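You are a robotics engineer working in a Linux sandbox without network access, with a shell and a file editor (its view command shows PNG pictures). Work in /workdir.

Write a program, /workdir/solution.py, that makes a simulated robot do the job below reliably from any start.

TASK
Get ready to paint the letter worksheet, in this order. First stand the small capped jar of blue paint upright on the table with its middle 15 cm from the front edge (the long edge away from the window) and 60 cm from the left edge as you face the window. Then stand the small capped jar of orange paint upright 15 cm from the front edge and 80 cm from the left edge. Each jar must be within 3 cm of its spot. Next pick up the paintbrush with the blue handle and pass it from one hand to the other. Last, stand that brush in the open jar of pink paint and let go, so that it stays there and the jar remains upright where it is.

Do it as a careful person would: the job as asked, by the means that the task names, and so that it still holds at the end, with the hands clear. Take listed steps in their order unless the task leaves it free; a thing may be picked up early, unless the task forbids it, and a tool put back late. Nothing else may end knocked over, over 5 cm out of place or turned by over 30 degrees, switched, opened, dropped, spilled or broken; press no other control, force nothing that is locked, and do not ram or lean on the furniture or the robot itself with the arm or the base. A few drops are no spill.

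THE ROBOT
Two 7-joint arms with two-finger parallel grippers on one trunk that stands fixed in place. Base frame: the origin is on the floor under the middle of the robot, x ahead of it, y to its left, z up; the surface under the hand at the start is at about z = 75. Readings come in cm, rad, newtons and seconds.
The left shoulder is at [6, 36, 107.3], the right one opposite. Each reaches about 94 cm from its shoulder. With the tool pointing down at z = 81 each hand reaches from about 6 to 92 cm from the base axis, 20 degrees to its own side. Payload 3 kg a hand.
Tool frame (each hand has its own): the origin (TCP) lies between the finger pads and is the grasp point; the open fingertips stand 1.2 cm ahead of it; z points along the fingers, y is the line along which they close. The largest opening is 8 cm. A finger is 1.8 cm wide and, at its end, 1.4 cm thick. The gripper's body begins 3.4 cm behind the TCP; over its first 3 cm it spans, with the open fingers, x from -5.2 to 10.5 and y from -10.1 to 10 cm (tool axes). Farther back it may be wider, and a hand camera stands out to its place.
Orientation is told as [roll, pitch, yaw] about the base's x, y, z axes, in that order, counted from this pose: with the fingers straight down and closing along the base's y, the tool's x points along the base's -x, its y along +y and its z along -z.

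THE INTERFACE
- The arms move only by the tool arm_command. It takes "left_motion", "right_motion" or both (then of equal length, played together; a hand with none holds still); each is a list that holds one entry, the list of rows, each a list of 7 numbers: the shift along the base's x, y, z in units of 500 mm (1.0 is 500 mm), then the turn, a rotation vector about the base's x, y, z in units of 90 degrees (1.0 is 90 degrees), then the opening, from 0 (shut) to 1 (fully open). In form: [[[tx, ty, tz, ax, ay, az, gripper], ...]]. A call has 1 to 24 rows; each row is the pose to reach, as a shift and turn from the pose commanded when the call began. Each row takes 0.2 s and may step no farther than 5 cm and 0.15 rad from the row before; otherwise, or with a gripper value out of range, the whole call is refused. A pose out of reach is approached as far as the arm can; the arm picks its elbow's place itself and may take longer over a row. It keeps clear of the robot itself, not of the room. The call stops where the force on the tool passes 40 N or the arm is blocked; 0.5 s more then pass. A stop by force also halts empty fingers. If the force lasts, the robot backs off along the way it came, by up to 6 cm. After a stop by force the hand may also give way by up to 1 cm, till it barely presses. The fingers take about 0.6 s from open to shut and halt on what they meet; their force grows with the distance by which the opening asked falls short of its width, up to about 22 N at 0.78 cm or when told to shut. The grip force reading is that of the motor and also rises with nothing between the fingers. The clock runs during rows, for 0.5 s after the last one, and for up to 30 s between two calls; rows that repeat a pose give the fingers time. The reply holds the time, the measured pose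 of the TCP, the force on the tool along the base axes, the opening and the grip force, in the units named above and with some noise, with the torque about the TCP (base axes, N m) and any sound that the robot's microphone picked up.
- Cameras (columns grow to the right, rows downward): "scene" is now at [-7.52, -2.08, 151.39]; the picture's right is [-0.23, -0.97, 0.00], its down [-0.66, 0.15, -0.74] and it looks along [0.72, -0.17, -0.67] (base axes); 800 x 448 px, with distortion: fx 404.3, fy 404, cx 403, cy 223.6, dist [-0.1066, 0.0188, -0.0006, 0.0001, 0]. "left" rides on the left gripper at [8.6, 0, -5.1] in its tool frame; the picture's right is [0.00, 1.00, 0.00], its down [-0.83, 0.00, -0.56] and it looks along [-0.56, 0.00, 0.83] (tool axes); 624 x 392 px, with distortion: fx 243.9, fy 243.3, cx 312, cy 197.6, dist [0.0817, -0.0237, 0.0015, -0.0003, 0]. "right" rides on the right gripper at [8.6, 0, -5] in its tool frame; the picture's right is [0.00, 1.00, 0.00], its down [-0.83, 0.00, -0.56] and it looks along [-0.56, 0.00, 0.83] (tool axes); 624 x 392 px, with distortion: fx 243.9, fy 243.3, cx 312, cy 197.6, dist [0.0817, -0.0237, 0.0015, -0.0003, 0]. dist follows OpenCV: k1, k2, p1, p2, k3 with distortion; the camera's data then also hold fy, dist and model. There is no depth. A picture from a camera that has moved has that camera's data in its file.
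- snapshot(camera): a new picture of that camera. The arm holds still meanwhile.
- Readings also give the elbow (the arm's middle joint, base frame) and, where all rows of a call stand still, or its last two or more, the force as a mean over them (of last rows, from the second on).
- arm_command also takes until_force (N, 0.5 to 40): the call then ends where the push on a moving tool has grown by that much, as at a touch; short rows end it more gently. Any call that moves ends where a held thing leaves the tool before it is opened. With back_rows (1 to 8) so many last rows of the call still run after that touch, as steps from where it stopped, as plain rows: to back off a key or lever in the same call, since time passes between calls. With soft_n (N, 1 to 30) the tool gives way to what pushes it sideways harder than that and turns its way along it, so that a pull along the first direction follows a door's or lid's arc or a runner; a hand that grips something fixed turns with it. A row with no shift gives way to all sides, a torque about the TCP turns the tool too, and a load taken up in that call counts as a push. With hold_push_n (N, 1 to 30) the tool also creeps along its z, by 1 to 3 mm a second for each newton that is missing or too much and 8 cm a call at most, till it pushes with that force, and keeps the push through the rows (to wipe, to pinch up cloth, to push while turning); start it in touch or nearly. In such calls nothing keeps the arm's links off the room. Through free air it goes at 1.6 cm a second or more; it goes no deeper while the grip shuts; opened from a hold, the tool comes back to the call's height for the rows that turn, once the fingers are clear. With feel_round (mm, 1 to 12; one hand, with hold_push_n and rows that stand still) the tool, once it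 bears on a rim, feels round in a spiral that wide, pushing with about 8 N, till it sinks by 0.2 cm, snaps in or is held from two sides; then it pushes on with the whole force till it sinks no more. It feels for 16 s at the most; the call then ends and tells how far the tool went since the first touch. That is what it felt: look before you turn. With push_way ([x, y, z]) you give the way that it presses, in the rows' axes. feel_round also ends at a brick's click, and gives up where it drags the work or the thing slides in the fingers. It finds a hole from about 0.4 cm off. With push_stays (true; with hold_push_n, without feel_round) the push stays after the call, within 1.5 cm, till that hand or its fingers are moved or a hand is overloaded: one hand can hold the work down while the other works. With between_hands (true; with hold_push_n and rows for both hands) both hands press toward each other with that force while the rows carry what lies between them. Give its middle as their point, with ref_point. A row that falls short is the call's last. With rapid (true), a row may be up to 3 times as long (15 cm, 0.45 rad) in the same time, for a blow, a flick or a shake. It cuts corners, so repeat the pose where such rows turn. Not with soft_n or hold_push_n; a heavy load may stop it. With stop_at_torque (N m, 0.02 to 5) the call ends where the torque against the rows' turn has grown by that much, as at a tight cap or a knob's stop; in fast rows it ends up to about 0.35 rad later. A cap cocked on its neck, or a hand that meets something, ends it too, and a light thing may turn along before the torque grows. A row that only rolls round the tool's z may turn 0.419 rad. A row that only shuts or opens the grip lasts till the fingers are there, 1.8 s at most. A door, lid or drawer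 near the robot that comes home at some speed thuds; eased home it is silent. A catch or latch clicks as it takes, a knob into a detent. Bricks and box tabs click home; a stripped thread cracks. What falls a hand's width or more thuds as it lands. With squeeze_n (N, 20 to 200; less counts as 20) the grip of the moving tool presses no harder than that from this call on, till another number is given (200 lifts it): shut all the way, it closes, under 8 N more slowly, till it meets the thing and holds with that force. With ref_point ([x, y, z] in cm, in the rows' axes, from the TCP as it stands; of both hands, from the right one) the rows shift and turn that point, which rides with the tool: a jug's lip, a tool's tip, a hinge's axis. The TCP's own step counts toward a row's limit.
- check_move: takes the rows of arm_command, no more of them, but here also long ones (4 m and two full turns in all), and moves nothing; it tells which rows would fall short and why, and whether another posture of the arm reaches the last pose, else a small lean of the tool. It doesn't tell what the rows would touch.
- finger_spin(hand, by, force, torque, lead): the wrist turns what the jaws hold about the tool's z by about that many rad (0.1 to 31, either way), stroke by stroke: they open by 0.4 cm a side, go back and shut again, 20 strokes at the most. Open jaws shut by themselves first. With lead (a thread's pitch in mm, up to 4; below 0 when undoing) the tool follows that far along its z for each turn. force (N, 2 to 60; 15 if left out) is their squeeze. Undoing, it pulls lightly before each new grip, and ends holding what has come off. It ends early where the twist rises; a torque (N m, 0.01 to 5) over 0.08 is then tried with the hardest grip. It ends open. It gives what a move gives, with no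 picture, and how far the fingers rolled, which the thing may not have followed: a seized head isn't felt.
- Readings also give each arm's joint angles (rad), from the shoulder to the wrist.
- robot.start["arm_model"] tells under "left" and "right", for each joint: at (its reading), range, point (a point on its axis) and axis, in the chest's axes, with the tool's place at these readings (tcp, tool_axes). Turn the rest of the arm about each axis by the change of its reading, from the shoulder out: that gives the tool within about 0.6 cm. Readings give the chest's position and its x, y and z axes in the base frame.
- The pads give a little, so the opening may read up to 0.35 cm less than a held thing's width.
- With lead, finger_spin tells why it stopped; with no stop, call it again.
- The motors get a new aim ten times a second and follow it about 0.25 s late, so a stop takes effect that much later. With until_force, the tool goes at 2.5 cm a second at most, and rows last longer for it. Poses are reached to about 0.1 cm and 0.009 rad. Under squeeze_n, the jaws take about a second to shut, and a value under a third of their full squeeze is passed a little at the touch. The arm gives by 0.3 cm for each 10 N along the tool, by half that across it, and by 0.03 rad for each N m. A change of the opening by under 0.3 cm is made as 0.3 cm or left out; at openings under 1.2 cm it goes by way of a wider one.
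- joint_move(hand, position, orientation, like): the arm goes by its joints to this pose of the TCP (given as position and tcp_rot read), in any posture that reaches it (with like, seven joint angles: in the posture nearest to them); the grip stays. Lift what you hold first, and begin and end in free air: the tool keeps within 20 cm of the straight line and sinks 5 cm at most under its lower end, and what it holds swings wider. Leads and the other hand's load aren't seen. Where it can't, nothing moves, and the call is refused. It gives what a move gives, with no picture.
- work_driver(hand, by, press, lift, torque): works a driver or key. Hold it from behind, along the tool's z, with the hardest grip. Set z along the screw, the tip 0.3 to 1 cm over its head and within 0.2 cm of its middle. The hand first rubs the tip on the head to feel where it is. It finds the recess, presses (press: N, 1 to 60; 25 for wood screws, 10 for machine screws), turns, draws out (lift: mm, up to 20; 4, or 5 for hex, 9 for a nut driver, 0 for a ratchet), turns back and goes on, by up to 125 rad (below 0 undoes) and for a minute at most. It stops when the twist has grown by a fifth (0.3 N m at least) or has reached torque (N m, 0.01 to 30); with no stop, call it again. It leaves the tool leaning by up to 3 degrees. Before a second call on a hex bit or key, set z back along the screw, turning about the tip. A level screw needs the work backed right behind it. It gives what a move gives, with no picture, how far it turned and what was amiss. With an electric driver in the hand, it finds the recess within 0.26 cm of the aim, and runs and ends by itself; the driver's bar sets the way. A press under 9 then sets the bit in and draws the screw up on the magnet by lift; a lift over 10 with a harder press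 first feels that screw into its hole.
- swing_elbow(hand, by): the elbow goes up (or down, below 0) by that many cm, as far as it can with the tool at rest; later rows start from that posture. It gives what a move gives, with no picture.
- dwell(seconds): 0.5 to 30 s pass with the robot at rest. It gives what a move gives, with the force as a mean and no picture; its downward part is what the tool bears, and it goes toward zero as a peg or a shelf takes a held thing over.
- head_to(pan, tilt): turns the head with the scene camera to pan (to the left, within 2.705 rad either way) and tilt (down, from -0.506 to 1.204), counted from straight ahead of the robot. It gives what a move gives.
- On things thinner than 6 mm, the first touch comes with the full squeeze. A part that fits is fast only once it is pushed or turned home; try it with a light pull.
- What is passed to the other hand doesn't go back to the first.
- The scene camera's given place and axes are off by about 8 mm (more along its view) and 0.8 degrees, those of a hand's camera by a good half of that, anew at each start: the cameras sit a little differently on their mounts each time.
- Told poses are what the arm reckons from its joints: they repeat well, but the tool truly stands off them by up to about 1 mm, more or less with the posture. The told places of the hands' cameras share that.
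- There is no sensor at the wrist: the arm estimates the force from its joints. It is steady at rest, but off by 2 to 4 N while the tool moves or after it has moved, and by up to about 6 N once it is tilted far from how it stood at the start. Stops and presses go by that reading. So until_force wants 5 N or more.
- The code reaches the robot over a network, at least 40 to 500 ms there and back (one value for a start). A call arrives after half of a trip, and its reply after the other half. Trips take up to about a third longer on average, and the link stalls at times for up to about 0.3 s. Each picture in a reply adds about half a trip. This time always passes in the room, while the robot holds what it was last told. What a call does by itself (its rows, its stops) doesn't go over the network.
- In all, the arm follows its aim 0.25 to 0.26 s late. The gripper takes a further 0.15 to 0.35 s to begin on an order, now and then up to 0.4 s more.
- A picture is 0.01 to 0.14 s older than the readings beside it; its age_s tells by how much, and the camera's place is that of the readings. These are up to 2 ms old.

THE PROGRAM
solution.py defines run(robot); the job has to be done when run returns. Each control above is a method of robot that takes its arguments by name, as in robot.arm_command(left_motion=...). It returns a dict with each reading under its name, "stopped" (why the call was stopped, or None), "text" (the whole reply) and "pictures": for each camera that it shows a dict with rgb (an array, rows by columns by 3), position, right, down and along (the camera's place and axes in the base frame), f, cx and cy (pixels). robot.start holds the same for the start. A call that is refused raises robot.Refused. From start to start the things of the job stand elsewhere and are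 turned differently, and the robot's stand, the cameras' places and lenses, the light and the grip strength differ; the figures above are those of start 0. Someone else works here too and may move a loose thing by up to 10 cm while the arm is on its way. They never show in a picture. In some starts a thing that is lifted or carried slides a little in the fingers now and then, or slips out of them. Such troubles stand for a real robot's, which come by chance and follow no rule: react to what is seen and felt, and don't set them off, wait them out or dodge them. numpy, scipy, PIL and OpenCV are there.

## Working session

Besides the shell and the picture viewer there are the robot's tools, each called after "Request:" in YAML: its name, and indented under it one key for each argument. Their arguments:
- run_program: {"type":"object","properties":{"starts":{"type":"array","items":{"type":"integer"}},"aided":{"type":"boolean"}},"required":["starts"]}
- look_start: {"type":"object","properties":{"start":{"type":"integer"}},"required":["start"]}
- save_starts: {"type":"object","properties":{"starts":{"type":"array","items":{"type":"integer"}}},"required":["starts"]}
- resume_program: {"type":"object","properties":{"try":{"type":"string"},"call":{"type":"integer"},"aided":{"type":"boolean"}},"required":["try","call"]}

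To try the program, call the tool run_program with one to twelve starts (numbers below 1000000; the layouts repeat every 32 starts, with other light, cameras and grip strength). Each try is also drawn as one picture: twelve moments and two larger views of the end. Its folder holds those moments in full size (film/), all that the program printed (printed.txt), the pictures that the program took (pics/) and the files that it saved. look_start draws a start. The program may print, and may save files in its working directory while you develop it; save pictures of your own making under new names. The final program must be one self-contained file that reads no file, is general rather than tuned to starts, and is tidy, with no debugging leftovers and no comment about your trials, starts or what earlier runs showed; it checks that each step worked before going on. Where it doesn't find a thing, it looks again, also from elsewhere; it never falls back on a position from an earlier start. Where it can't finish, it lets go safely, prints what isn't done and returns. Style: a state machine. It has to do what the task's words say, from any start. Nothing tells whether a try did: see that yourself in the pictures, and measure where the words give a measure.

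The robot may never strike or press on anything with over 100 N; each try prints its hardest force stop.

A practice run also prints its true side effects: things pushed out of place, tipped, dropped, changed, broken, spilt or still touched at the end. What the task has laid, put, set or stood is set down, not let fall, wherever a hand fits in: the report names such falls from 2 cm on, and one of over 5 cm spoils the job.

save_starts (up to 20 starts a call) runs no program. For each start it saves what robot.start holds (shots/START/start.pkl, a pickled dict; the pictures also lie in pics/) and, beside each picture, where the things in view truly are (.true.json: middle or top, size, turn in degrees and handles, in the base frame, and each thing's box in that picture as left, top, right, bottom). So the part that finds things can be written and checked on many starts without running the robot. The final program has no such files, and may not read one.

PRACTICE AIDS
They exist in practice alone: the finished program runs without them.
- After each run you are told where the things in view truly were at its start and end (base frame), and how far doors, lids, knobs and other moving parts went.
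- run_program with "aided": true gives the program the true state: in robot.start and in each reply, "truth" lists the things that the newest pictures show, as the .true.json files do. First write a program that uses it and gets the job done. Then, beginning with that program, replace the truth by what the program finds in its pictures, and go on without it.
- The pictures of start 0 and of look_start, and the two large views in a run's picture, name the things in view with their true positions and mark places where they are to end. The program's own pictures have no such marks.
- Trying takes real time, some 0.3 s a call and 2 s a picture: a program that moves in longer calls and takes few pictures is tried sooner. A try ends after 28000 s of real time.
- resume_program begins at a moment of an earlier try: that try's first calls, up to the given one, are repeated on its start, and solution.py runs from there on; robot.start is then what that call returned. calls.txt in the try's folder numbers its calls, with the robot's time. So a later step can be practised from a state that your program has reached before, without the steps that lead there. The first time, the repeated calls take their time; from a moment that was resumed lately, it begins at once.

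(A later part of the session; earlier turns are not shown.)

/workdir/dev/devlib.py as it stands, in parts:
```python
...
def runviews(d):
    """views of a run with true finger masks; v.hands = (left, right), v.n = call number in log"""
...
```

```bash
cd /workdir/runs/011_start24; ls; ls pics | head -100 | tr '\n' ' '; cut -c1-230 log.txt | sed -n 20,220p
```

```text
calls.txt
film
film.png
log.txt
pics
printed.txt
solution.py
state.pkl
000_left.json 000_left.png 000_right.json 000_right.png 000_scene.json 000_scene.png 004_left.json 004_left.png 008_left.json 008_left.png 010_left.json 010_left.png 013_left.json 013_left.png 015_left.json 015_left.png 019_right.json 019_right.png 022_right.json 022_right.png 025_right.json 025_right.png 027_right.json 027_right.png 031_left.json 031_left.png 034_left.json 034_left.png 038_left.json 038_left.png 047_left.json 047_left.png 049_left.json 049_left.png 052_left.json 052_left.png 055_left.json 055_left.png 057_left.json 057_left.png 060_left.json 060_left.png 062_left.json 062_left.png 065_left.json 065_left.png 067_left.json 067_left.png 070_left.json 070_left.png 072_left.json 072_left.png 075_left.json 075_left.png 077_left.json 077_left.png 079_left.json 079_left.png 082_left.json 082_left.png 085_left.json 085_left.png 087_left.json 087_left.png 090_left.json 090_left.png 092_left.json 092_left.png 094_left.json 094_left.png 097_left.json 097_left.png 099_left.json 099_left.png 101_left.json 101_left.png 104_left.json 104_left.png 106_left.json 106_left.png 108_left.json 108_left.png 111_left.json 111_left.png 113_left.json 113_left.png 115_left.json 115_left.png 117_left.json 117_left.png 120_left.json 120_left.png 122_left.json 122_left.png 125_left.json 125_left.png 127_left.json 127_left.png 129_left.json 129_left.png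 19 snapshot {'camera': 'right'}
20 right t 50.3 [54.   -8.08 96.05] gap 7.99 F [0.5, -0.6, 0.4] q [ 0.85  0.17 -0.32  2.17  0.07  0.81  0.49] None []
21 snapshot {'camera': 'right'}
74.97640535097445 {'blue': array([44.24, 16.66, 74.98]), 'orange': array([44.22, -3.34, 74.98])} {'blue jar': array([61.88,  7.42, 78.7 ]), 'orange jar': array([67.14,  5.61, 78.7 ]), 'pink jar': array([73.79, 13.6 , 78.56]), 'bru
>> find_jar
22 right t 72.2 [ 41.97 -45.99 101.99] gap 7.99 F [0.2, 0.1, 0.2] q [ 0.42 -0.6  -0.68  2.67 -0.43  1.    0.07] None []
23 left t 76.6 [60.05  6.55 88.01] gap 7.99 F [0.9, 1.3, 1.9] q [ 0.81  0.48 -0.32  1.96  0.22  0.74  0.78] None []
24 snapshot {'camera': 'left'}
25 left t 81.7 [61.07  9.27 87.97] gap 7.99 F [-0.1, -1.1, 2.2] q [ 0.48  0.44 -0.03  1.98  0.02  0.71 -0.73] None []
26 snapshot {'camera': 'left'}
Jar(middle=array([61.84,  7.28, 76.84]), axis=array([0., 0., 1.]))
>> pick_jar
>> choose_grasp
27 left t 86.1 [61.88  7.33 87.99] gap 4.61 F [0.4, 0.3, 1.8] q [ 0.64  0.49 -0.17  1.92  0.12  0.74 -0.08] None []
[61.84  7.28 77.58] -0.48 [0. 0.] 4.6 0.0 room 0.77
28 left t 89.6 [61.84  7.28 81.64] gap 4.61 F [-0.6, 0.5, 2.1] q [ 0.61  0.61 -0.14  1.91  0.14  0.63 -0.1 ] None []
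29 snapshot {'camera': 'left'}
30 left t 94.5 [61.84  7.24 77.5 ] gap 4.61 F [-0.5, 1.2, 2.8] q [ 0.6   0.7  -0.12  1.88  0.15  0.57 -0.11] None []
31 left t 96.2 [61.83  7.23 77.5 ] gap 3.17 F [-0.5, 1.2, 2.8] q [ 0.6   0.7  -0.12  1.88  0.15  0.57 -0.11] None []
32 left t 98.1 [61.84  7.24 81.88] gap 3.17 F [0.4, 0.1, -0.9] q [ 0.61  0.61 -0.14  1.91  0.13  0.64 -0.09] None []
>> set_down_jar
33 left t 98.9 [61.84  7.23 81.86] gap 0.0 F [0.3, 0.1, -0.9] q [ 0.61  0.61 -0.14  1.91  0.14  0.64 -0.09] stopped in row 1 (left hand): the held thing left the tool; the commanded pose is now the measured one ['stopped in row 1 
!! set_down_jar the left hand lost the blue jar
>> recover
34 left t 100.6 [61.84  7.28 87.98] gap 0.0 F [0.0, 0.5, -0.1] q [ 0.62  0.49 -0.15  1.92  0.11  0.74 -0.08] None []
>> find_jar
35 left t 103.4 [60.03  6.41 87.98] gap 7.97 F [1.3, 1.8, 0.8] q [ 0.78  0.47 -0.29  1.97  0.2   0.72  0.79] None []
36 snapshot {'camera': 'left'}
37 left t 108.5 [61.02  9.06 87.96] gap 7.97 F [0.3, 0.3, 0.7] q [ 0.5   0.44 -0.04  1.98  0.02  0.71 -0.73] None []
38 snapshot {'camera': 'left'}
39 left t 113.0 [58.07  7.9  87.97] gap 7.97 F [1.5, 0.5, 0.2] q [ 0.41  0.4   0.09  2.06 -0.06  0.68 -1.3 ] None []
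40 snapshot {'camera': 'left'}
41 left t 117.8 [55.68  6.57 88.01] gap 7.97 F [0.9, 2.5, 0.5] q [ 0.69  0.36 -0.16  2.12  0.1   0.66  0.15] None []
42 snapshot {'camera': 'left'}
43 left t 121.1 [60.05  8.24 98.97] gap 7.97 F [-1.1, 0.8, 1.2] q [ 0.62  0.26 -0.16  1.94  0.05  0.94 -0.04] None []
44 snapshot {'camera': 'left'}
45 left t 124.8 [43.31 11.11 98.99] gap 7.97 F [2.0, -0.9, 0.2] q [ 0.68 -0.18 -0.09  2.5  -0.02  0.82  0.02] None []
46 snapshot {'camera': 'left'}
47 left t 128.6 [66.14 15.62 98.95] gap 7.97 F [0.3, 0.9, 1.2] q [ 0.55  0.35 -0.24  1.83  0.1   0.98 -0.06] None []
48 snapshot {'camera': 'left'}
49 left t 132.1 [ 66.15 -10.69  99.02] gap 7.97 F [1.5, 2.4, 1.2] q [ 0.7   0.79 -0.07  1.09  0.05  1.26 -0.02] None []
50 snapshot {'camera': 'left'}
51 left t 135.9 [ 43.9  -20.32  98.9 ] gap 7.97 F [2.2, 1.2, 1.1] q [ 0.96  0.47  0.02  1.62 -0.01  1.05  0.01] None []
52 snapshot {'camera': 'left'}
53 left t 141.5 [43.05 35.03 99.04] gap 7.97 F [1.1, -1.5, 1.8] q [ 0.4  -0.46 -0.39  2.74 -0.23  0.85  0.18] None []
54 snapshot {'camera': 'left'}
55 left t 146.1 [60.85  5.53 98.93] gap 7.97 F [-0.5, 1.2, 1.4] q [ 0.65  0.32 -0.16  1.86  0.07  0.97  1.48] None []
56 snapshot {'camera': 'left'}
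57 left t 149.6 [43.77  8.41 99.04] gap 7.97 F [1.0, 1.2, 1.1] q [ 0.72 -0.13 -0.09  2.45 -0.02  0.82  1.56] None []
58 snapshot {'camera': 'left'}
59 left t 153.4 [67.26 13.2  98.9 ] gap 7.97 F [-0.4, 0.4, 1.3] q [ 0.53  0.4  -0.2   1.74  0.09  1.02  1.47] None []
60 snapshot {'camera': 'left'}
61 left t 157.3 [ 64.89 -12.17  99.07] gap 7.97 F [-0.2, 1.9, 1.6] q [ 0.74  0.78 -0.08  1.11  0.06  1.24  1.5 ] None []
62 snapshot {'camera': 'left'}
63 left t 161.3 [ 43.27 -22.98  98.97] gap 7.97 F [0.7, 1.2, 1.6] q [ 0.98  0.54  0.03  1.52 -0.02  1.09  1.54] None []
64 snapshot {'camera': 'left'}
65 left t 167.0 [44.83 32.97 98.99] gap 7.97 F [0.2, -0.4, 0.0] q [ 0.48 -0.4  -0.41  2.68 -0.21  0.84  1.7 ] None []
66 snapshot {'camera': 'left'}
!! find_jar the blue jar is not to be found
>> recover
>> find_jar
67 left t 173.4 [43.31 11.14 98.96] gap 7.97 F [0.1, 1.4, 0.7] q [ 1.02 -0.2  -0.43  2.5  -0.12  0.83  0.09] None []
68 snapshot {'camera': 'left'}
69 left t 177.1 [66.14 15.66 99.02] gap 7.97 F [-0.8, 1.1, 1.1] q [ 0.83  0.39 -0.56  1.82  0.25  1.   -0.16] None []
70 snapshot {'camera': 'left'}
71 left t 181.4 [ 66.26 -10.6   98.92] gap 7.97 F [-0.3, 0.7, 1.5] q [ 0.88  0.82 -0.37  1.1   0.28  1.27 -0.12] None []
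72 snapshot {'camera': 'left'}
73 left t 185.1 [ 43.79 -20.32  99.01] gap 7.97 F [2.1, 0.3, 2.3] q [ 1.22  0.48 -0.29  1.62  0.16  1.05 -0.09] None []
74 snapshot {'camera': 'left'}
75 left t 190.8 [43.03 35.   99.  ] gap 7.97 F [-0.5, -1.5, 1.0] q [ 0.68 -0.54 -0.68  2.72 -0.42  0.9   0.31] None []
76 snapshot {'camera': 'left'}
77 left t 195.2 [43.79  8.41 98.98] gap 7.97 F [0.5, 0.7, 1.2] q [ 0.85 -0.13 -0.22  2.44 -0.03  0.83  1.57] None []
78 snapshot {'camera': 'left'}
79 left t 199.0 [67.28 13.14 98.95] gap 7.97 F [-1.5, 1.5, 1.1] q [ 0.7   0.43 -0.39  1.74  0.18  1.02  1.42] None []
80 snapshot {'camera': 'left'}
81 left t 202.7 [ 64.98 -12.09  98.97] gap 7.97 F [1.1, 1.9, 1.3] q [ 0.82  0.79 -0.21  1.11  0.16  1.25  1.46] None []
82 snapshot {'camera': 'left'}
83 left t 206.8 [ 43.2  -23.    98.96] gap 7.97 F [1.5, 2.0, 0.7] q [ 1.09  0.53 -0.1   1.52  0.05  1.09  1.5 ] None []
84 snapshot {'camera': 'left'}
85 left t 212.5 [44.78 33.01 99.03] gap 7.97 F [0.8, -0.9, 0.7] q [ 0.61 -0.43 -0.55  2.68 -0.29  0.85  1.76] None []
86 snapshot {'camera': 'left'}
!! find_jar the blue jar is not to be found
>> recover
>> find_jar
87 left t 218.9 [43.39 11.1  98.99] gap 7.97 F [-0.4, 2.3, 0.7] q [ 1.24 -0.22 -0.65  2.5  -0.18  0.84  0.14] None []
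88 snapshot {'camera': 'left'}
89 left t 222.8 [66.12 15.64 98.91] gap 7.97 F [-0.6, 0.0, 1.3] q [ 0.99  0.44 -0.74  1.82  0.34  1.01 -0.22] None []
90 snapshot {'camera': 'left'}
91 left t 226.5 [ 66.24 -10.56  99.04] gap 7.97 F [0.9, 1.2, 1.1] q [ 0.97  0.86 -0.53  1.07  0.41  1.31 -0.17] None []
92 snapshot {'camera': 'left'}
93 left t 230.2 [ 43.83 -20.37  98.95] gap 7.97 F [1.8, -0.3, 2.3] q [ 1.37  0.52 -0.47  1.62  0.26  1.06 -0.16] None []
94 snapshot {'camera': 'left'}
95 left t 235.9 [43.01 35.03 98.98] gap 7.97 F [1.0, -1.6, 1.2] q [ 0.83 -0.61 -0.83  2.71 -0.54  0.95  0.41] None []
96 snapshot {'camera': 'left'}
97 left t 240.4 [43.76  8.37 98.98] gap 7.97 F [-1.4, 1.1, 1.3] q [ 1.04 -0.14 -0.41  2.44 -0.08  0.83  1.61] None []
98 snapshot {'camera': 'left'}
99 left t 244.3 [67.27 13.23 98.95] gap 7.97 F [-0.7, -0.8, 1.0] q [ 0.83  0.45 -0.54  1.74  0.27  1.03  1.36] None []
100 snapshot {'camera': 'left'}
101 left t 248.0 [ 64.99 -12.12  99.1 ] gap 7.97 F [-0.4, 1.9, 1.5] q [ 0.89  0.81 -0.34  1.09  0.26  1.27  1.41] None []
102 snapshot {'camera': 'left'}
103 left t 252.0 [ 43.28 -23.02  98.92] gap 7.97 F [1.3, 0.6, 0.9] q [ 1.23  0.55 -0.28  1.52  0.16  1.09  1.44] None []
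104 snapshot {'camera': 'left'}
105 left t 257.8 [44.77 32.98 98.95] gap 7.97 F [0.3, -1.2, 1.7] q [ 0.76 -0.47 -0.7   2.68 -0.38  0.87  1.84] None []
106 snapshot {'camera': 'left'}
!! find_jar the blue jar is not to be found
>> recover
>> find_jar
107 left t 264.1 [43.37 11.17 98.96] gap 7.97 F [-0.4, 0.9, 1.8] q [ 1.47 -0.28 -0.88  2.5  -0.3   0.85  0.23] None []
108 snapshot {'camera': 'left'}
109 left t 267.9 [66.1  15.62 98.99] gap 7.97 F [-1.0, 0.5, 1.2] q [ 1.12  0.52 -0.91  1.8   0.47  1.06 -0.3 ] None []
110 snapshot {'camera': 'left'}
111 left t 271.7 [ 66.19 -10.65  98.95] gap 7.97 F [0.6, 0.9, 1.6] q [ 1.04  0.89 -0.66  1.09  0.52  1.31 -0.21] None []
112 snapshot {'camera': 'left'}
113 left t 275.4 [ 43.87 -20.36  99.02] gap 7.97 F [0.3, 1.7, 0.9] q [ 1.52  0.57 -0.66  1.61  0.38  1.1  -0.22] None []
114 snapshot {'camera': 'left'}
115 left t 281.1 [43.02 35.1  99.01] gap 7.97 F [0.1, -1.1, 1.0] q [ 0.95 -0.7  -0.94  2.7  -0.66  1.    0.5 ] None []
116 snapshot {'camera': 'left'}
117 left t 285.5 [43.79  8.39 98.95] gap 7.97 F [-0.4, 1.9, 1.9] q [ 1.25 -0.16 -0.62  2.44 -0.12  0.83  1.63] None []
118 snapshot {'camera': 'left'}
119 left t 289.4 [67.21 13.17 98.93] gap 7.97 F [-1.0, 1.0, 2.4] q [ 0.95  0.49 -0.69  1.73  0.35  1.05  1.32] None []
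120 snapshot {'camera': 'left'}
121 left t 293.0 [ 65.04 -12.1   99.01] gap 7.97 F [0.0, 0.9, 1.1] q [ 0.97  0.84 -0.48  1.09  0.37  1.28  1.37] None []
122 snapshot {'camera': 'left'}
123 left t 297.0 [ 43.22 -23.02  98.98] gap 7.97 F [2.1, 0.8, 1.3] q [ 1.36  0.57 -0.44  1.52  0.26  1.1   1.39] None []
124 snapshot {'camera': 'left'}
125 left t 302.8 [44.82 33.04 99.02] gap 7.97 F [1.2, 0.0, 1.9] q [ 0.89 -0.52 -0.83  2.66 -0.48  0.91  1.92] None []
126 snapshot {'camera': 'left'}
!! find_jar the blue jar is not to be found
>> recover
>> find_jar
127 left t 309.2 [43.34 11.08 98.96] gap 7.97 F [0.5, 2.3, 2.6] q [ 1.72 -0.4  -1.12  2.48 -0.46  0.9   0.35] None []
128 snapshot {'camera': 'left'}
129 left t 313.1 [66.1  15.63 98.97] gap 7.97 F [-0.2, 0.2, 2.0] q [ 2.59 -0.58 -2.12  1.8  -0.55  1.09  0.34] None []
130 snapshot {'camera': 'left'}
131 left t 316.9 [66.34 -1.52 98.98] gap 7.97 F [0.3, 0.9, 0.6] q [ 2.86 -1.25 -1.63  1.37 -1.25  1.58  0.54] None ['left hand out of reach, approached as far as the arm can: row 6 (row 6: joint 1 at its end (1 is at the shoulder)
132 left t 318.0 [66.33 -1.53 99.02] gap 7.97 F [0.0, -0.1, 0.9] q [ 2.86 -1.28 -1.59  1.37 -1.29  1.6   0.55] None ['left hand out of reach, approached as far as the arm can: row 1 (row 1: joint 1 at its end (1 is at the shoulder
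!! find_jar the left hand fell short of its pose
>> recover
>> find_jar
133 left t 320.9 [43.32 11.04 98.96] gap 7.97 F [-0.6, -0.4, 1.3] q [ 2.15 -1.32 -1.31  2.4  -1.22  1.55  0.85] None []
134 snapshot {'camera': 'left'}
135 left t 324.7 [66.06 15.65 99.01] gap 7.97 F [-1.0, 1.7, 1.3] q [ 2.39 -1.29 -1.5   1.73 -1.28  1.59  0.66] None []
136 snapshot {'camera': 'left'}
137 left t 328.6 [66.19 -1.4  98.99] gap 7.97 F [0.6, -0.2, 2.0] q [ 2.85 -1.28 -1.6   1.38 -1.28  1.6   0.55] None ['left hand out of reach, approached as far as the arm can: row 6 (row 6: joint 1 at its end (1 is at the shoulder
138 left t 330.4 [66.19 -1.49 99.  ] gap 7.97 F [1.3, 0.5, 2.0] q [ 2.86 -1.31 -1.56  1.37 -1.32  1.63  0.55] None ['left hand out of reach, approached as far as the arm can: row 1 (row 1: joint 1 at its end (1 is at the shoulder)
!! find_jar the left hand fell short of its pose
>> recover
>> find_jar
139 left t 333.1 [43.27 11.04 98.92] gap 7.97 F [1.6, 0.6, 0.5] q [ 2.17 -1.36 -1.3   2.39 -1.24  1.6   0.86] None []
140 snapshot {'camera': 'left'}
141 left t 337.0 [66.16 15.63 99.01] gap 7.97 F [-0.9, 0.3, 2.4] q [ 2.39 -1.32 -1.48  1.73 -1.31  1.62  0.67] None []
142 snapshot {'camera': 'left'}
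143 left t 341.3 [66.25 -1.57 99.03] gap 7.97 F [0.8, -0.2, 1.7] q [ 2.86 -1.32 -1.55  1.37 -1.33  1.64  0.55] None ['left hand out of reach, approached as far as the arm can: row 6 (row 6: joint 1 at its end (1 is at the shoulder
144 left t 343.1 [66.22 -1.67 99.06] gap 7.97 F [1.1, 0.3, 2.1] q [ 2.86 -1.32 -1.55  1.37 -1.33  1.64  0.55] None ['left hand out of reach, approached as far as the arm can: row 1 (row 1: joint 1 at its end (1 is at the shoulder)
!! find_jar the left hand fell short of its pose
>> recover
>> find_jar
145 left t 345.8 [43.35 11.09 98.91] gap 7.97 F [1.7, -0.1, 1.1] q [ 2.15 -1.34 -1.31  2.4  -1.23  1.57  0.85] None []
146 snapshot {'camera': 'left'}
147 left t 349.6 [66.1  15.61 99.02] gap 7.97 F [-1.7, 0.1, 0.9] q [ 2.39 -1.31 -1.49  1.73 -1.29  1.61  0.66] None []
148 snapshot {'camera': 'left'}
149 left t 353.0 [66.18 -1.52 98.97] gap 7.97 F [0.6, 0.1, 0.2] q [ 2.86 -1.31 -1.57  1.38 -1.31  1.62  0.56] None ['left hand out of reach, approached as far as the arm can: row 6 (row 6: joint 1 at its end (1 is at the shoulder)
150 left t 354.1 [66.19 -1.49 98.97] gap 7.97 F [0.9, 0.0, 0.2] q [ 2.86 -1.31 -1.57  1.38 -1.31  1.62  0.56] None ['left hand out of reach, approached as far as the arm can: row 1 (row 1: joint 1 at its end (1 is at the shoulder)
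!! find_jar the left hand fell short of its pose
>> give_up
151 left t 358.8 [ 40.05  47.98 102.04] gap 7.97 F [-0.9, -2.1, 0.5] q [ 1.02 -1.42 -1.12  2.61 -1.1   1.66  0.55] None []
```

View /workdir/runs/011_start24/film.png

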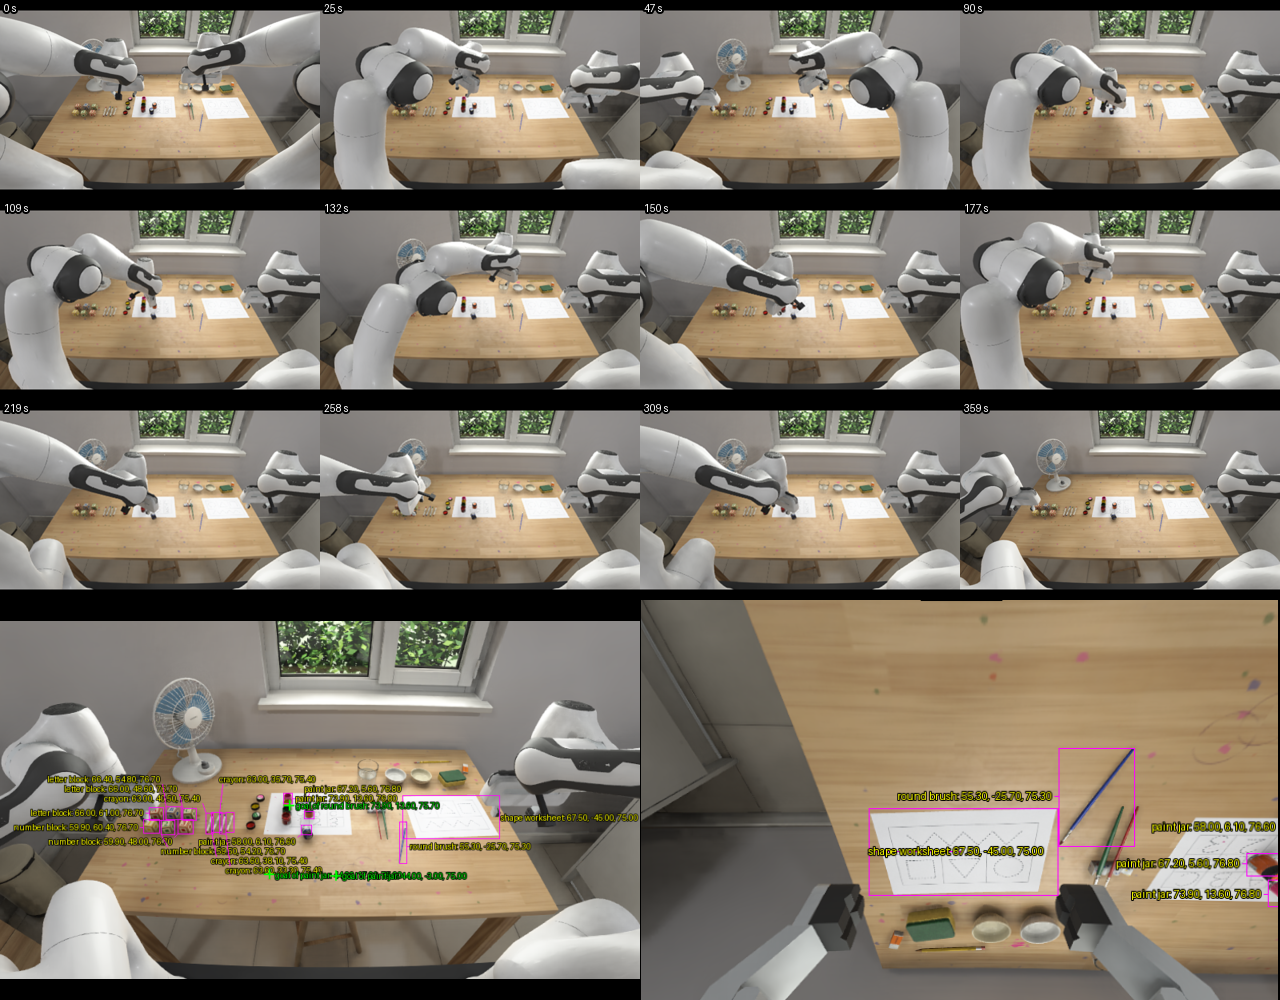

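```bash
cd /workdir/dev; cat devlib.py sheet.py
```

```text
import sys,glob,json,pickle,types,time,numpy as np,cv2
from geo import loadpic,save,load
def build(parts=('p1_head','p2_pics','p3_find')):
    m=types.ModuleType('S'); exec(compile(''.join(open(f'/workdir/dev/{p}.py').read() for p in parts),'S','exec'),m.__dict__); return m
S=build()
def u8(a): return np.clip(a,0,255).astype(np.uint8)
def mkview(name,p,gap=8,margin=20):
    v=S.View(name,p)
    if name!='scene':
        c,s=np.cos(S.CAMERA_LEAN),np.sin(S.CAMERA_LEAN)
        M=np.array([[0,1,0],[-c,0,-s],[-s,0,c]]); T=(M.T@v.told_axes).T; p0=v.told_place-T@S.CAMERA_OFFSET
        v.T,v.p0=T,p0
        for sg in (1,-1):
            pts=np.r_[S.corners((-.9,.9),(gap/2,gap/2+1.4),(1.2,)),S.corners((-1.05,1.05),(gap/2,gap/2+2.7),(-4.,))]*[1,sg,1]
            v.hide(p0+pts@T.T,margin)
    return v
def views(d):
    out=[]
    for f in sorted(glob.glob(d+'/pics/*.png')):
        if 'scene' in f: continue
        v=mkview('left' if 'left' in f else 'right',loadpic(f)); v.f=f; out.append(v)
    return out
SH=build(('p1_head','p2_pics','p3_find','p4_hand'))
def runviews(d):
    """views of a run with true finger masks; v.hands = (left, right), v.n = call number in log"""
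    st=pickle.load(open(d+'/state.pkl','rb')); fs=[f for f in sorted(glob.glob(d+'/pics/*.png'),key=lambda f:int(f.split('/')[-1].split('_')[0])) if not f.split('/')[-1].startswith('000')]
    log=[l.split() for l in open(d+'/log.txt')]; ns=[int(l[0]) for l in log if len(l)>1 and l[1]=='snapshot']
    out={}
    for n,f in zip(ns,fs):
        if n not in st['snap']: break
        out[n]=(f,st['snap'][n],st['err'],st['table'])
    return out
def getview(entry):
    f,r,err,table=entry
    l=types.SimpleNamespace(readings=r); l.hands=[SH.Hand(l,'left'),SH.Hand(l,'right')]
    for h in l.hands: h.mount_error=err[h.name]
    v=l.hands['right' in f.split('/')[-1]].view(loadpic(f)); v.hands=l.hands; v.table=table; v.f=f
    return v
np.set_printoptions(precision=2,suppress=True,linewidth=200)
import sys,glob,cv2,numpy as np,os
d=sys.argv[1]; a=int(sys.argv[2]); b=int(sys.argv[3]) if len(sys.argv)>3 else None
fs=sorted(glob.glob(d+'/pics/*.png'))[a:b]
ims=[]
for f in fs:
    im=cv2.resize(cv2.imread(f),(624,392)); cv2.putText(im,os.path.basename(f)[:-4],(5,22),0,.7,(0,255,255),2); ims.append(im)
while len(ims)%3: ims.append(ims[0]*0)
cv2.imwrite('/tmp/z.png',np.vstack([np.hstack(ims[i:i+3]) for i in range(0,len(ims),3)]))
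```

```bash
cd /workdir/dev; python3 sheet.py ../runs/011_start24 15 21
```

```text
(no output)
```

View /tmp/z.png

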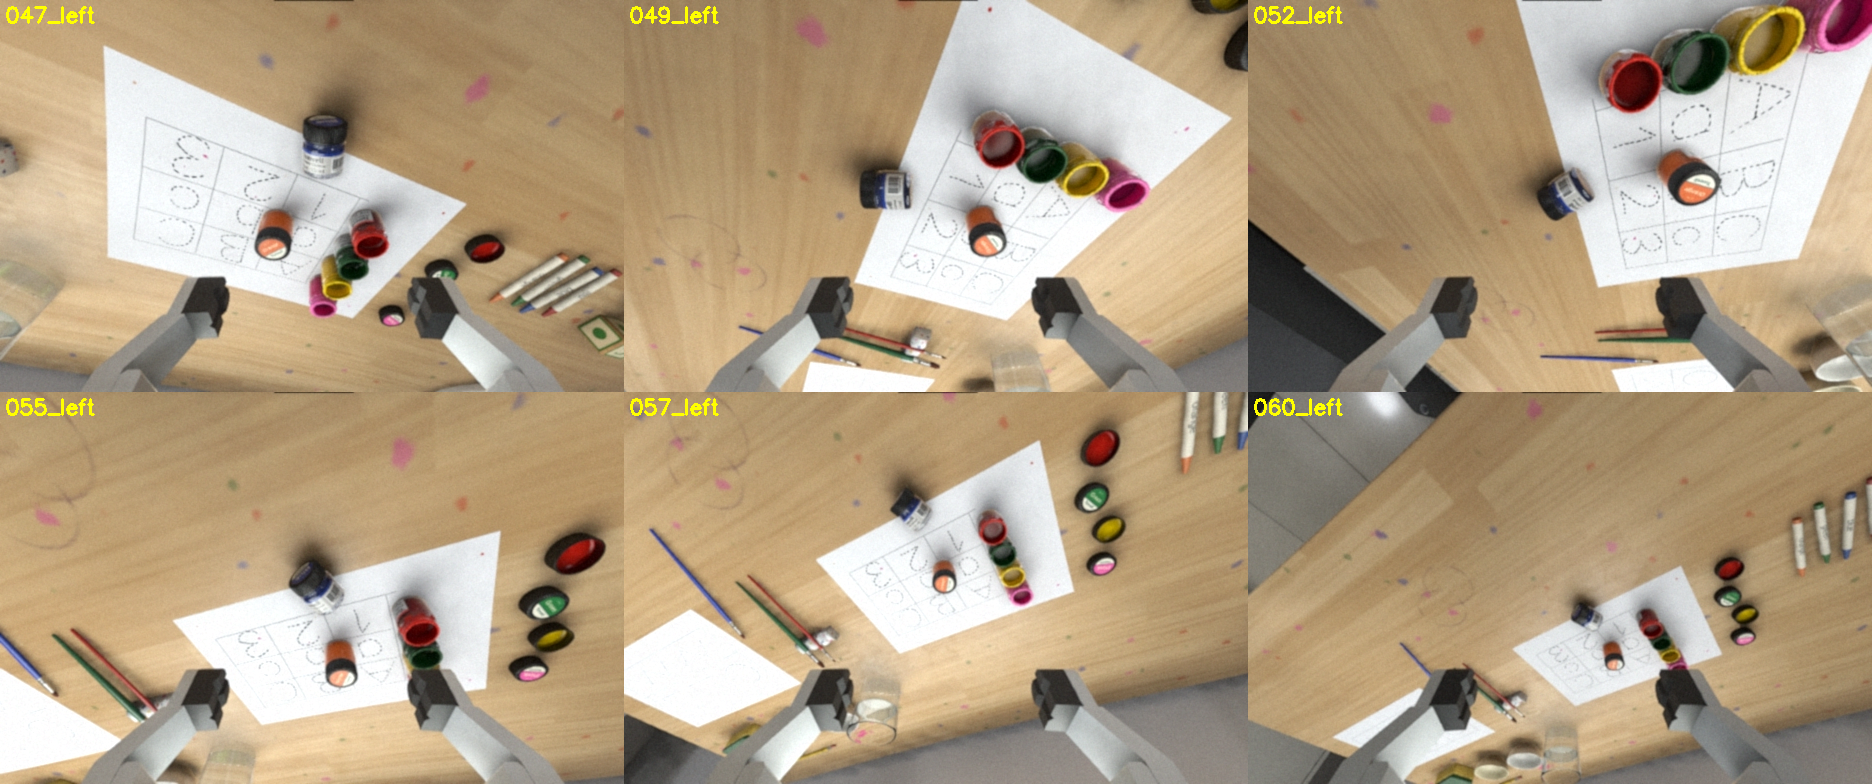

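```bash
cd /workdir/runs/011_start20; ls pics | grep png | tr '\n' ' '; cut -c1-200 log.txt | sed -n 78,190p
```

```text
000_left.png 000_right.png 000_scene.png 004_left.png 008_left.png 010_left.png 013_left.png 015_left.png 019_right.png 022_right.png 025_right.png 027_right.png 031_left.png 034_left.png 038_left.png 053_left.png 055_left.png 058_left.png 060_left.png 064_left.png 078_left.png 081_left.png 084_right.png 087_right.png 090_right.png 101_left.png 107_left.png 109_left.png 116_right.png 120_left.png 123_left.png 126_left.png 131_left.png 133_left.png 135_left.png 137_left.png 140_left.png 142_left.png 144_left.png 148_left.png 152_left.png 154_left.png 157_left.png 159_left.png 161_left.png 163_left.png 165_left.png 170_left.png 173_left.png 175_left.png 179_left.png 183_left.png 185_left.png 188_left.png 190_left.png 192_left.png 194_left.png 196_left.png 200_left.png 204_left.png 206_left.png 209_left.png 214_left.png 216_left.png 218_left.png 220_left.png 223_left.png 225_left.png 227_left.png 229_left.png 231_left.png 233_left.png 236_left.png 238_left.png 242_left.png 245_left.png 248_left.png 250_left.png 252_left.png 254_left.png 256_left.png 258_left.png 261_left.png 61 left t 169.3 [43.93 -1.14 87.98] gap 8.01 F [-0.4, 0.4, 0.6] q [ 0.68  0.25  0.09  2.3  -0.04  0.59 -0.69] None []
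62 snapshot {'camera': 'left'}
Jar(middle=array([44.11, -3.16, 76.8 ]), axis=array([0., 0., 1.]))
>> find_brush
63 left t 174.3 [ 39.96  47.98 102.  ] gap 8.01 F [-0.4, -1.2, 1.4] q [ 0.   -0.55 -0.35  2.72 -0.22  0.96 -0.17] None []
64 right t 177.9 [ 46.92 -23.96  87.9 ] gap 8.01 F [1.6, -0.3, 1.7] q [ 1.04  0.02 -0.74  2.64  0.04  0.49 -0.96] None []
65 snapshot {'camera': 'right'}
66 right t 182.7 [ 45.81 -21.34  87.94] gap 8.01 F [1.9, -1.1, 0.8] q [ 1.03  0.01 -0.68  2.65  0.01  0.49  0.73] None []
67 snapshot {'camera': 'right'}
Brush(tip=array([ 46.39, -30.54,  75.24]), way=array([0.14, 0.99, 0.  ]))
>> pick_brush
>> choose_grasp
68 right t 189.5 [ 47.44 -23.14  87.98] gap 2.2 F [1.5, -0.1, 1.1] q [ 0.9   0.04 -0.59  2.62  0.04  0.5  -1.16] None []
[ 47.43 -23.11  76.14] 1.43 [0. 0.] 2.2 0.0 room 0.78
69 right t 192.3 [ 47.4  -23.1   83.16] gap 2.2 F [1.8, 0.4, -0.4] q [ 0.91  0.21 -0.56  2.61  0.3   0.38 -1.35] None []
70 snapshot {'camera': 'right'}
71 right t 197.6 [ 47.45 -23.06  77.46] gap 2.2 F [-0.2, -0.9, 0.7] q [ 0.75  0.39 -0.34  2.55  0.53  0.26 -1.52] None []
72 right t 202.3 [ 47.46 -23.16  76.22] gap 2.2 F [1.3, 0.9, 1.5] q [ 0.71  0.43 -0.3   2.54  0.56  0.23 -1.55] stopped in row 19 (right hand): the force on the tool changed by as much as was asked; t
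73 right t 203.8 [ 47.46 -23.16  76.22] gap 0.45 F [1.3, 1.0, 1.0] q [ 0.71  0.43 -0.3   2.54  0.56  0.23 -1.55] None []
74 right t 205.7 [ 47.46 -23.11  80.51] gap 0.45 F [1.7, 0.2, -1.0] q [ 0.82  0.29 -0.44  2.59  0.41  0.32 -1.43] None []
75 right t 207.5 [ 47.47 -23.19  87.94] gap 0.45 F [1.3, -0.7, -1.0] q [ 0.92  0.04 -0.61  2.62  0.05  0.5  -1.17] None []
>> pass_brush
76 right t 210.9 [ 45.98 -19.99  88.92] gap 0.45 F [2.4, -1.3, -1.0] q [ 0.86 -0.01 -0.6   2.68  1.61  0.63 -2.46] None []
77 left t 215.6 [ 47.07  -6.24 100.93] gap 3.18 F [-0.7, -1.1, 1.5] q [ 0.7   0.13 -0.05  2.17  1.07  0.87 -0.4 ] None []
>> measure_held
78 snapshot {'camera': 'left'}
!! measure_held the brush doesn't show in the right hand
!! pass_brush the brush doesn't show in the right hand
>> recover
79 left t 218.0 [ 48.81  -0.91 106.66] gap 3.18 F [-0.3, -1.6, 2.1] q [ 0.64  0.01 -0.11  2.18  0.95  1.   -0.34] None []
80 left t 222.3 [ 39.96  47.96 102.01] gap 7.98 F [-0.7, -0.9, 0.4] q [ 0.01 -0.55 -0.35  2.72 -0.22  0.96 -0.17] None []
>> pass_brush
81 right t 223.7 [ 46.01 -20.    88.96] gap 0.45 F [1.9, 0.0, -1.2] q [ 0.83  0.02 -0.61  2.65  1.46  0.73 -2.45] None []
82 left t 228.3 [ 45.45  -6.32 101.03] gap 3.22 F [-0.5, -1.3, 1.4] q [ 0.76  0.07 -0.05  2.26  1.14  0.73 -0.33] None []
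>> measure_held
83 snapshot {'camera': 'left'}
Brush(tip=array([ 6.94, -0.  , -0.09]), way=array([-0.99,  0.  ,  0.15]))
84 left t 230.0 [48.28 -7.99 97.08] gap 3.22 F [-1.8, -0.6, 0.3] q [ 0.7   0.24 -0.05  2.15  1.4   0.82 -0.59] None []
>> measure_held
85 snapshot {'camera': 'left'}
Brush(tip=array([ 6.88, -0.  , -0.08]), way=array([-0.99,  0.  ,  0.15]))
86 left t 231.7 [47.99 -8.82 96.15] gap 3.22 F [-0.4, -0.7, 0.5] q [ 0.77  0.27 -0.1   2.14  1.43  0.82 -0.61] None []
87 left t 234.7 [ 47.44 -12.09  93.74] gap 3.22 F [-1.2, 0.0, 0.2] q [ 0.79  0.35 -0.06  2.08  1.48  0.77 -0.63] None []
88 left t 236.2 [ 47.44 -12.11  93.73] gap 0.35 F [-1.3, -0.1, 0.0] q [ 0.79  0.35 -0.06  2.08  1.48  0.77 -0.63] None []
89 right t 237.9 [ 46.01 -20.    88.95] gap 3.04 F [1.3, 0.6, 1.0] q [ 0.83  0.02 -0.61  2.66  1.46  0.73 -2.45] None []
90 right t 240.5 [ 44.53 -28.41  97.42] gap 8.01 F [1.9, 0.4, 0.1] q [ 0.64 -0.39 -0.7   2.76  0.84  0.75 -2.08] None []
>> measure_held
91 snapshot {'camera': 'right'}
Brush(tip=array([-0.05,  0.  , 16.42]), way=array([-0., -0., -1.]))
>> find_pink_jar
92 right t 245.4 [ 41.99 -45.97 101.97] gap 8.01 F [1.3, 1.0, -0.2] q [-0.16 -0.48 -0.11  2.69 -0.07  0.93 -0.22] None []
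93 left t 248.6 [ 65.88   7.52 100.22] gap 0.0 F [-0.9, -1.3, 0.8] q [ 0.76  0.42 -0.42  1.73  0.46  1.03 -0.15] stopped in row 13 (left hand): the held thing left the tool; the commanded pose is now 
!! find_pink_jar the left hand lost the brush
>> recover
>> find_brush
94 left t 251.2 [64.11  6.64 87.95] gap 8.01 F [1.6, -0.8, 1.7] q [ 0.94  0.62 -0.53  1.8   0.41  0.83  0.67] None []
95 snapshot {'camera': 'left'}
96 left t 256.0 [65.03  9.36 87.96] gap 8.01 F [-0.2, -1.9, -0.4] q [ 0.65  0.55 -0.25  1.83  0.18  0.78 -0.83] None []
97 snapshot {'camera': 'left'}
Brush(tip=array([60.95, -2.92, 76.08]), way=array([ 0.31,  0.95, -0.  ]))
>> pick_brush
>> choose_grasp
98 left t 260.3 [64.68  8.54 87.9 ] gap 2.24 F [1.0, -1.3, 2.1] q [ 0.45  0.53 -0.04  1.84  0.25  0.78 -1.65] None []
[64.65  8.6  76.66] 4.4 [-0.14  0.05] 2.2 0.41 room 0.77
99 left t 262.9 [64.62  8.61 83.68] gap 2.24 F [0.0, -1.1, 2.4] q [ 0.44  0.61 -0.03  1.84  0.26  0.7  -1.66] None []
100 snapshot {'camera': 'left'}
!! pick_brush the brush is no longer where it was
>> recover
101 left t 264.8 [64.62  8.62 87.93] gap 2.24 F [0.7, -0.5, 0.8] q [ 0.47  0.53 -0.06  1.84  0.26  0.78 -1.66] None []
>> find_brush
102 left t 268.2 [63.21  6.73 87.92] gap 8.01 F [-0.6, -1.1, 1.5] q [ 0.71  0.54 -0.27  1.86  0.3   0.78 -0.47] None []
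103 left t 271.7 [61.86  4.85 87.98] gap 8.01 F [1.2, -0.6, 1.4] q [ 0.99  0.58 -0.53  1.85  0.4   0.81  0.67] None []
104 snapshot {'camera': 'left'}
105 left t 276.6 [63.01  7.55 87.92] gap 8.01 F [0.8, -0.8, 1.2] q [ 0.69  0.52 -0.24  1.88  0.18  0.76 -0.83] None []
106 snapshot {'camera': 'left'}
107 left t 279.6 [63.99  5.74 87.97] gap 8.01 F [-0.6, -0.7, 0.9] q [ 0.58  0.55 -0.11  1.8   0.08  0.78 -1.38] None []
108 snapshot {'camera': 'left'}
109 left t 284.2 [61.56  4.42 87.91] gap 8.01 F [-0.4, -0.2, 1.8] q [ 0.88  0.55 -0.4   1.87  0.29  0.78  0.02] None []
110 snapshot {'camera': 'left'}
111 left t 286.7 [61.86  6.6  98.96] gap 8.01 F [0.2, -1.1, 0.6] q [ 0.86  0.36 -0.41  1.84  0.17  0.98 -0.11] None []
112 snapshot {'camera': 'left'}
113 left t 290.1 [61.9   3.73 87.96] gap 8.01 F [0.0, -1.0, 0.7] q [ 0.97  0.59 -0.49  1.83  0.37  0.82  0.69] None []
114 snapshot {'camera': 'left'}
115 left t 294.9 [62.9   6.44 87.88] gap 8.01 F [-0.5, -1.0, 2.1] q [ 0.68  0.53 -0.22  1.86  0.16  0.77 -0.82] None []
116 snapshot {'camera': 'left'}
Brush(tip=array([60.85, -2.91, 76.18]), way=array([ 0.32,  0.95, -0.02]))
>> pick_brush
>> choose_grasp
117 left t 299.2 [65.05  9.42 87.96] gap 2.2 F [-0.5, -0.4, 0.6] q [ 0.53  0.54 -0.12  1.83  0.09  0.78 -1.53] None []
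[65.05  9.39 76.4 ] 4.38 [-0.  0.] 2.2 0.55 room 0.77
118 left t 302.2 [65.05  9.32 83.41] gap 2.2 F [-0.1, -1.4, 1.1] q [ 0.52  0.62 -0.1   1.83  0.09  0.7  -1.53] None []
119 snapshot {'camera': 'left'}
!! pick_brush the brush is no longer where it was
>> recover
120 left t 304.0 [65.02  9.34 87.9 ] gap 2.2 F [-0.3, -0.6, 1.0] q [ 0.52  0.54 -0.1   1.83  0.07  0.78 -1.52] None []
>> find_brush
121 left t 307.4 [63.51  7.06 87.95] gap 8.01 F [-0.2, 0.1, 0.5] q [ 0.74  0.55 -0.3   1.84  0.22  0.78 -0.42] None []
122 left t 310.8 [61.98  4.76 87.94] gap 8.01 F [2.0, -0.3, 1.3] q [ 0.97  0.58 -0.5   1.85  0.38  0.81  0.68] None []
123 snapshot {'camera': 'left'}
124 left t 315.6 [62.96  7.5  87.98] gap 8.01 F [0.6, -1.5, 0.7] q [ 0.67  0.52 -0.22  1.88  0.16  0.75 -0.83] None []
125 snapshot {'camera': 'left'}
126 left t 318.6 [64.    5.82 87.88] gap 8.01 F [-1.1, -1.2, -0.4] q [ 0.59  0.56 -0.12  1.8   0.08  0.79 -1.38] None []
127 snapshot {'camera': 'left'}
128 left t 323.2 [61.59  4.54 87.98] gap 8.01 F [0.1, -1.4, 0.9] q [ 0.86  0.55 -0.38  1.87  0.28  0.78  0.02] None []
129 snapshot {'camera': 'left'}
130 left t 325.6 [61.93  6.51 98.97] gap 8.01 F [0.5, -1.8, 0.4] q [ 0.84  0.36 -0.39  1.84  0.15  0.98 -0.09] None []
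131 snapshot {'camera': 'left'}
132 left t 329.2 [61.85  3.64 87.93] gap 8.01 F [0.1, -0.7, 0.9] q [ 0.96  0.59 -0.48  1.83  0.36  0.81  0.71] None []
133 snapshot {'camera': 'left'}
134 left t 334.0 [62.88  6.4  87.96] gap 8.01 F [-0.3, -0.4, 1.4] q [ 0.66  0.52 -0.19  1.86  0.14  0.77 -0.81] None []
135 snapshot {'camera': 'left'}
Brush(tip=array([60.86, -2.94, 76.13]), way=array([ 0.32,  0.95, -0.01]))
>> pick_brush
```

View /workdir/runs/011_start20/film.png

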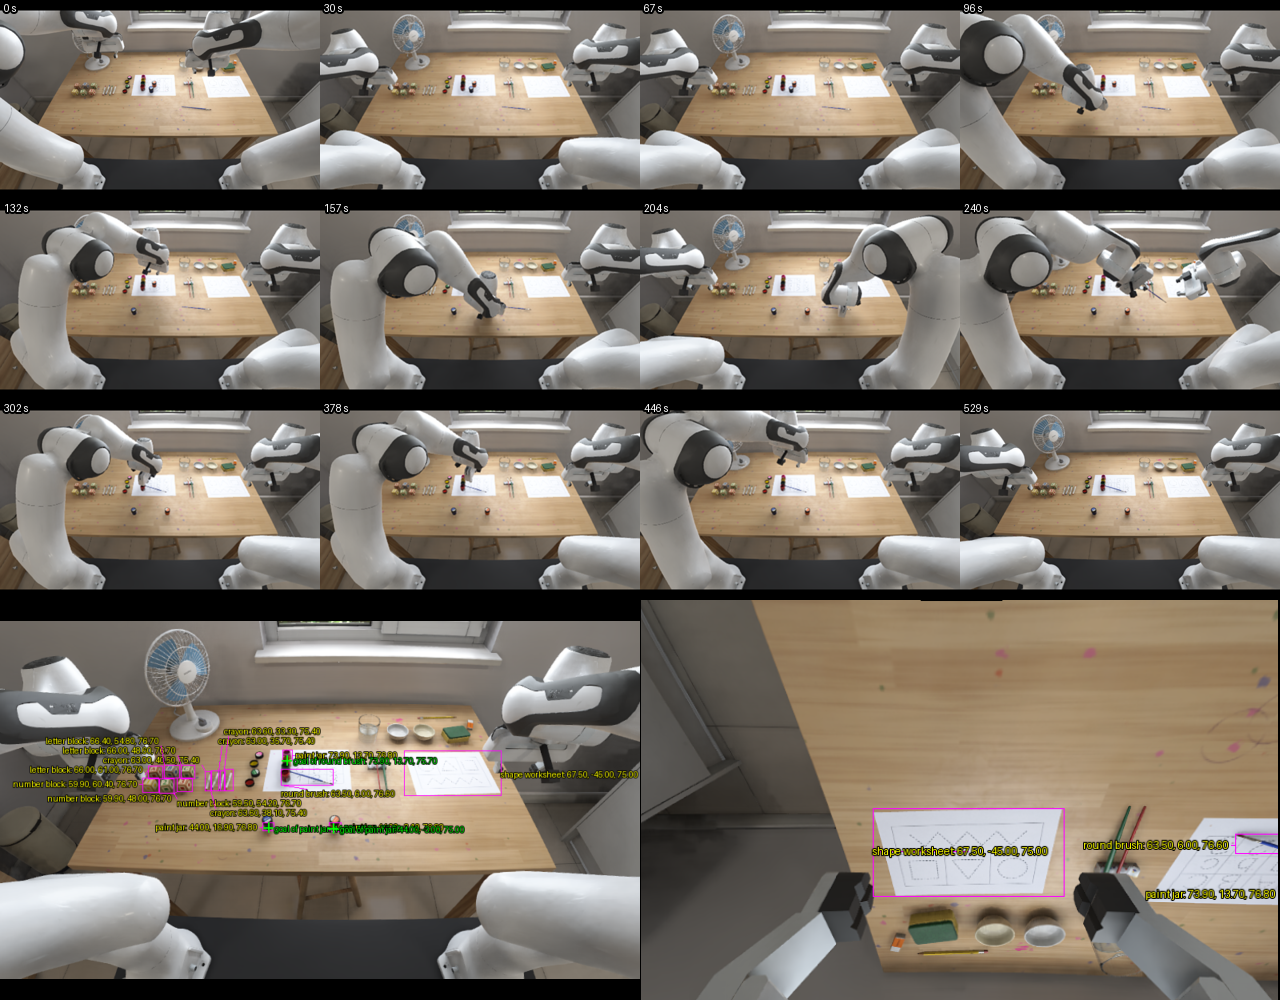

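```bash
cd /workdir/dev; python3 - <<'E'
from devlib import *
R=runviews('../runs/011_start20')
ims=[]
for n in (78,83,95,97,100,104,106,108,119):
    im=cv2.imread(R[n][0]); cv2.putText(im,str(n),(5,22),0,.7,(0,255,255),2); ims.append(im)
cv2.imwrite('/tmp/z.png',np.vstack([np.hstack(ims[i:i+3]) for i in range(0,9,3)]))
E
```

```text
(no output)
```

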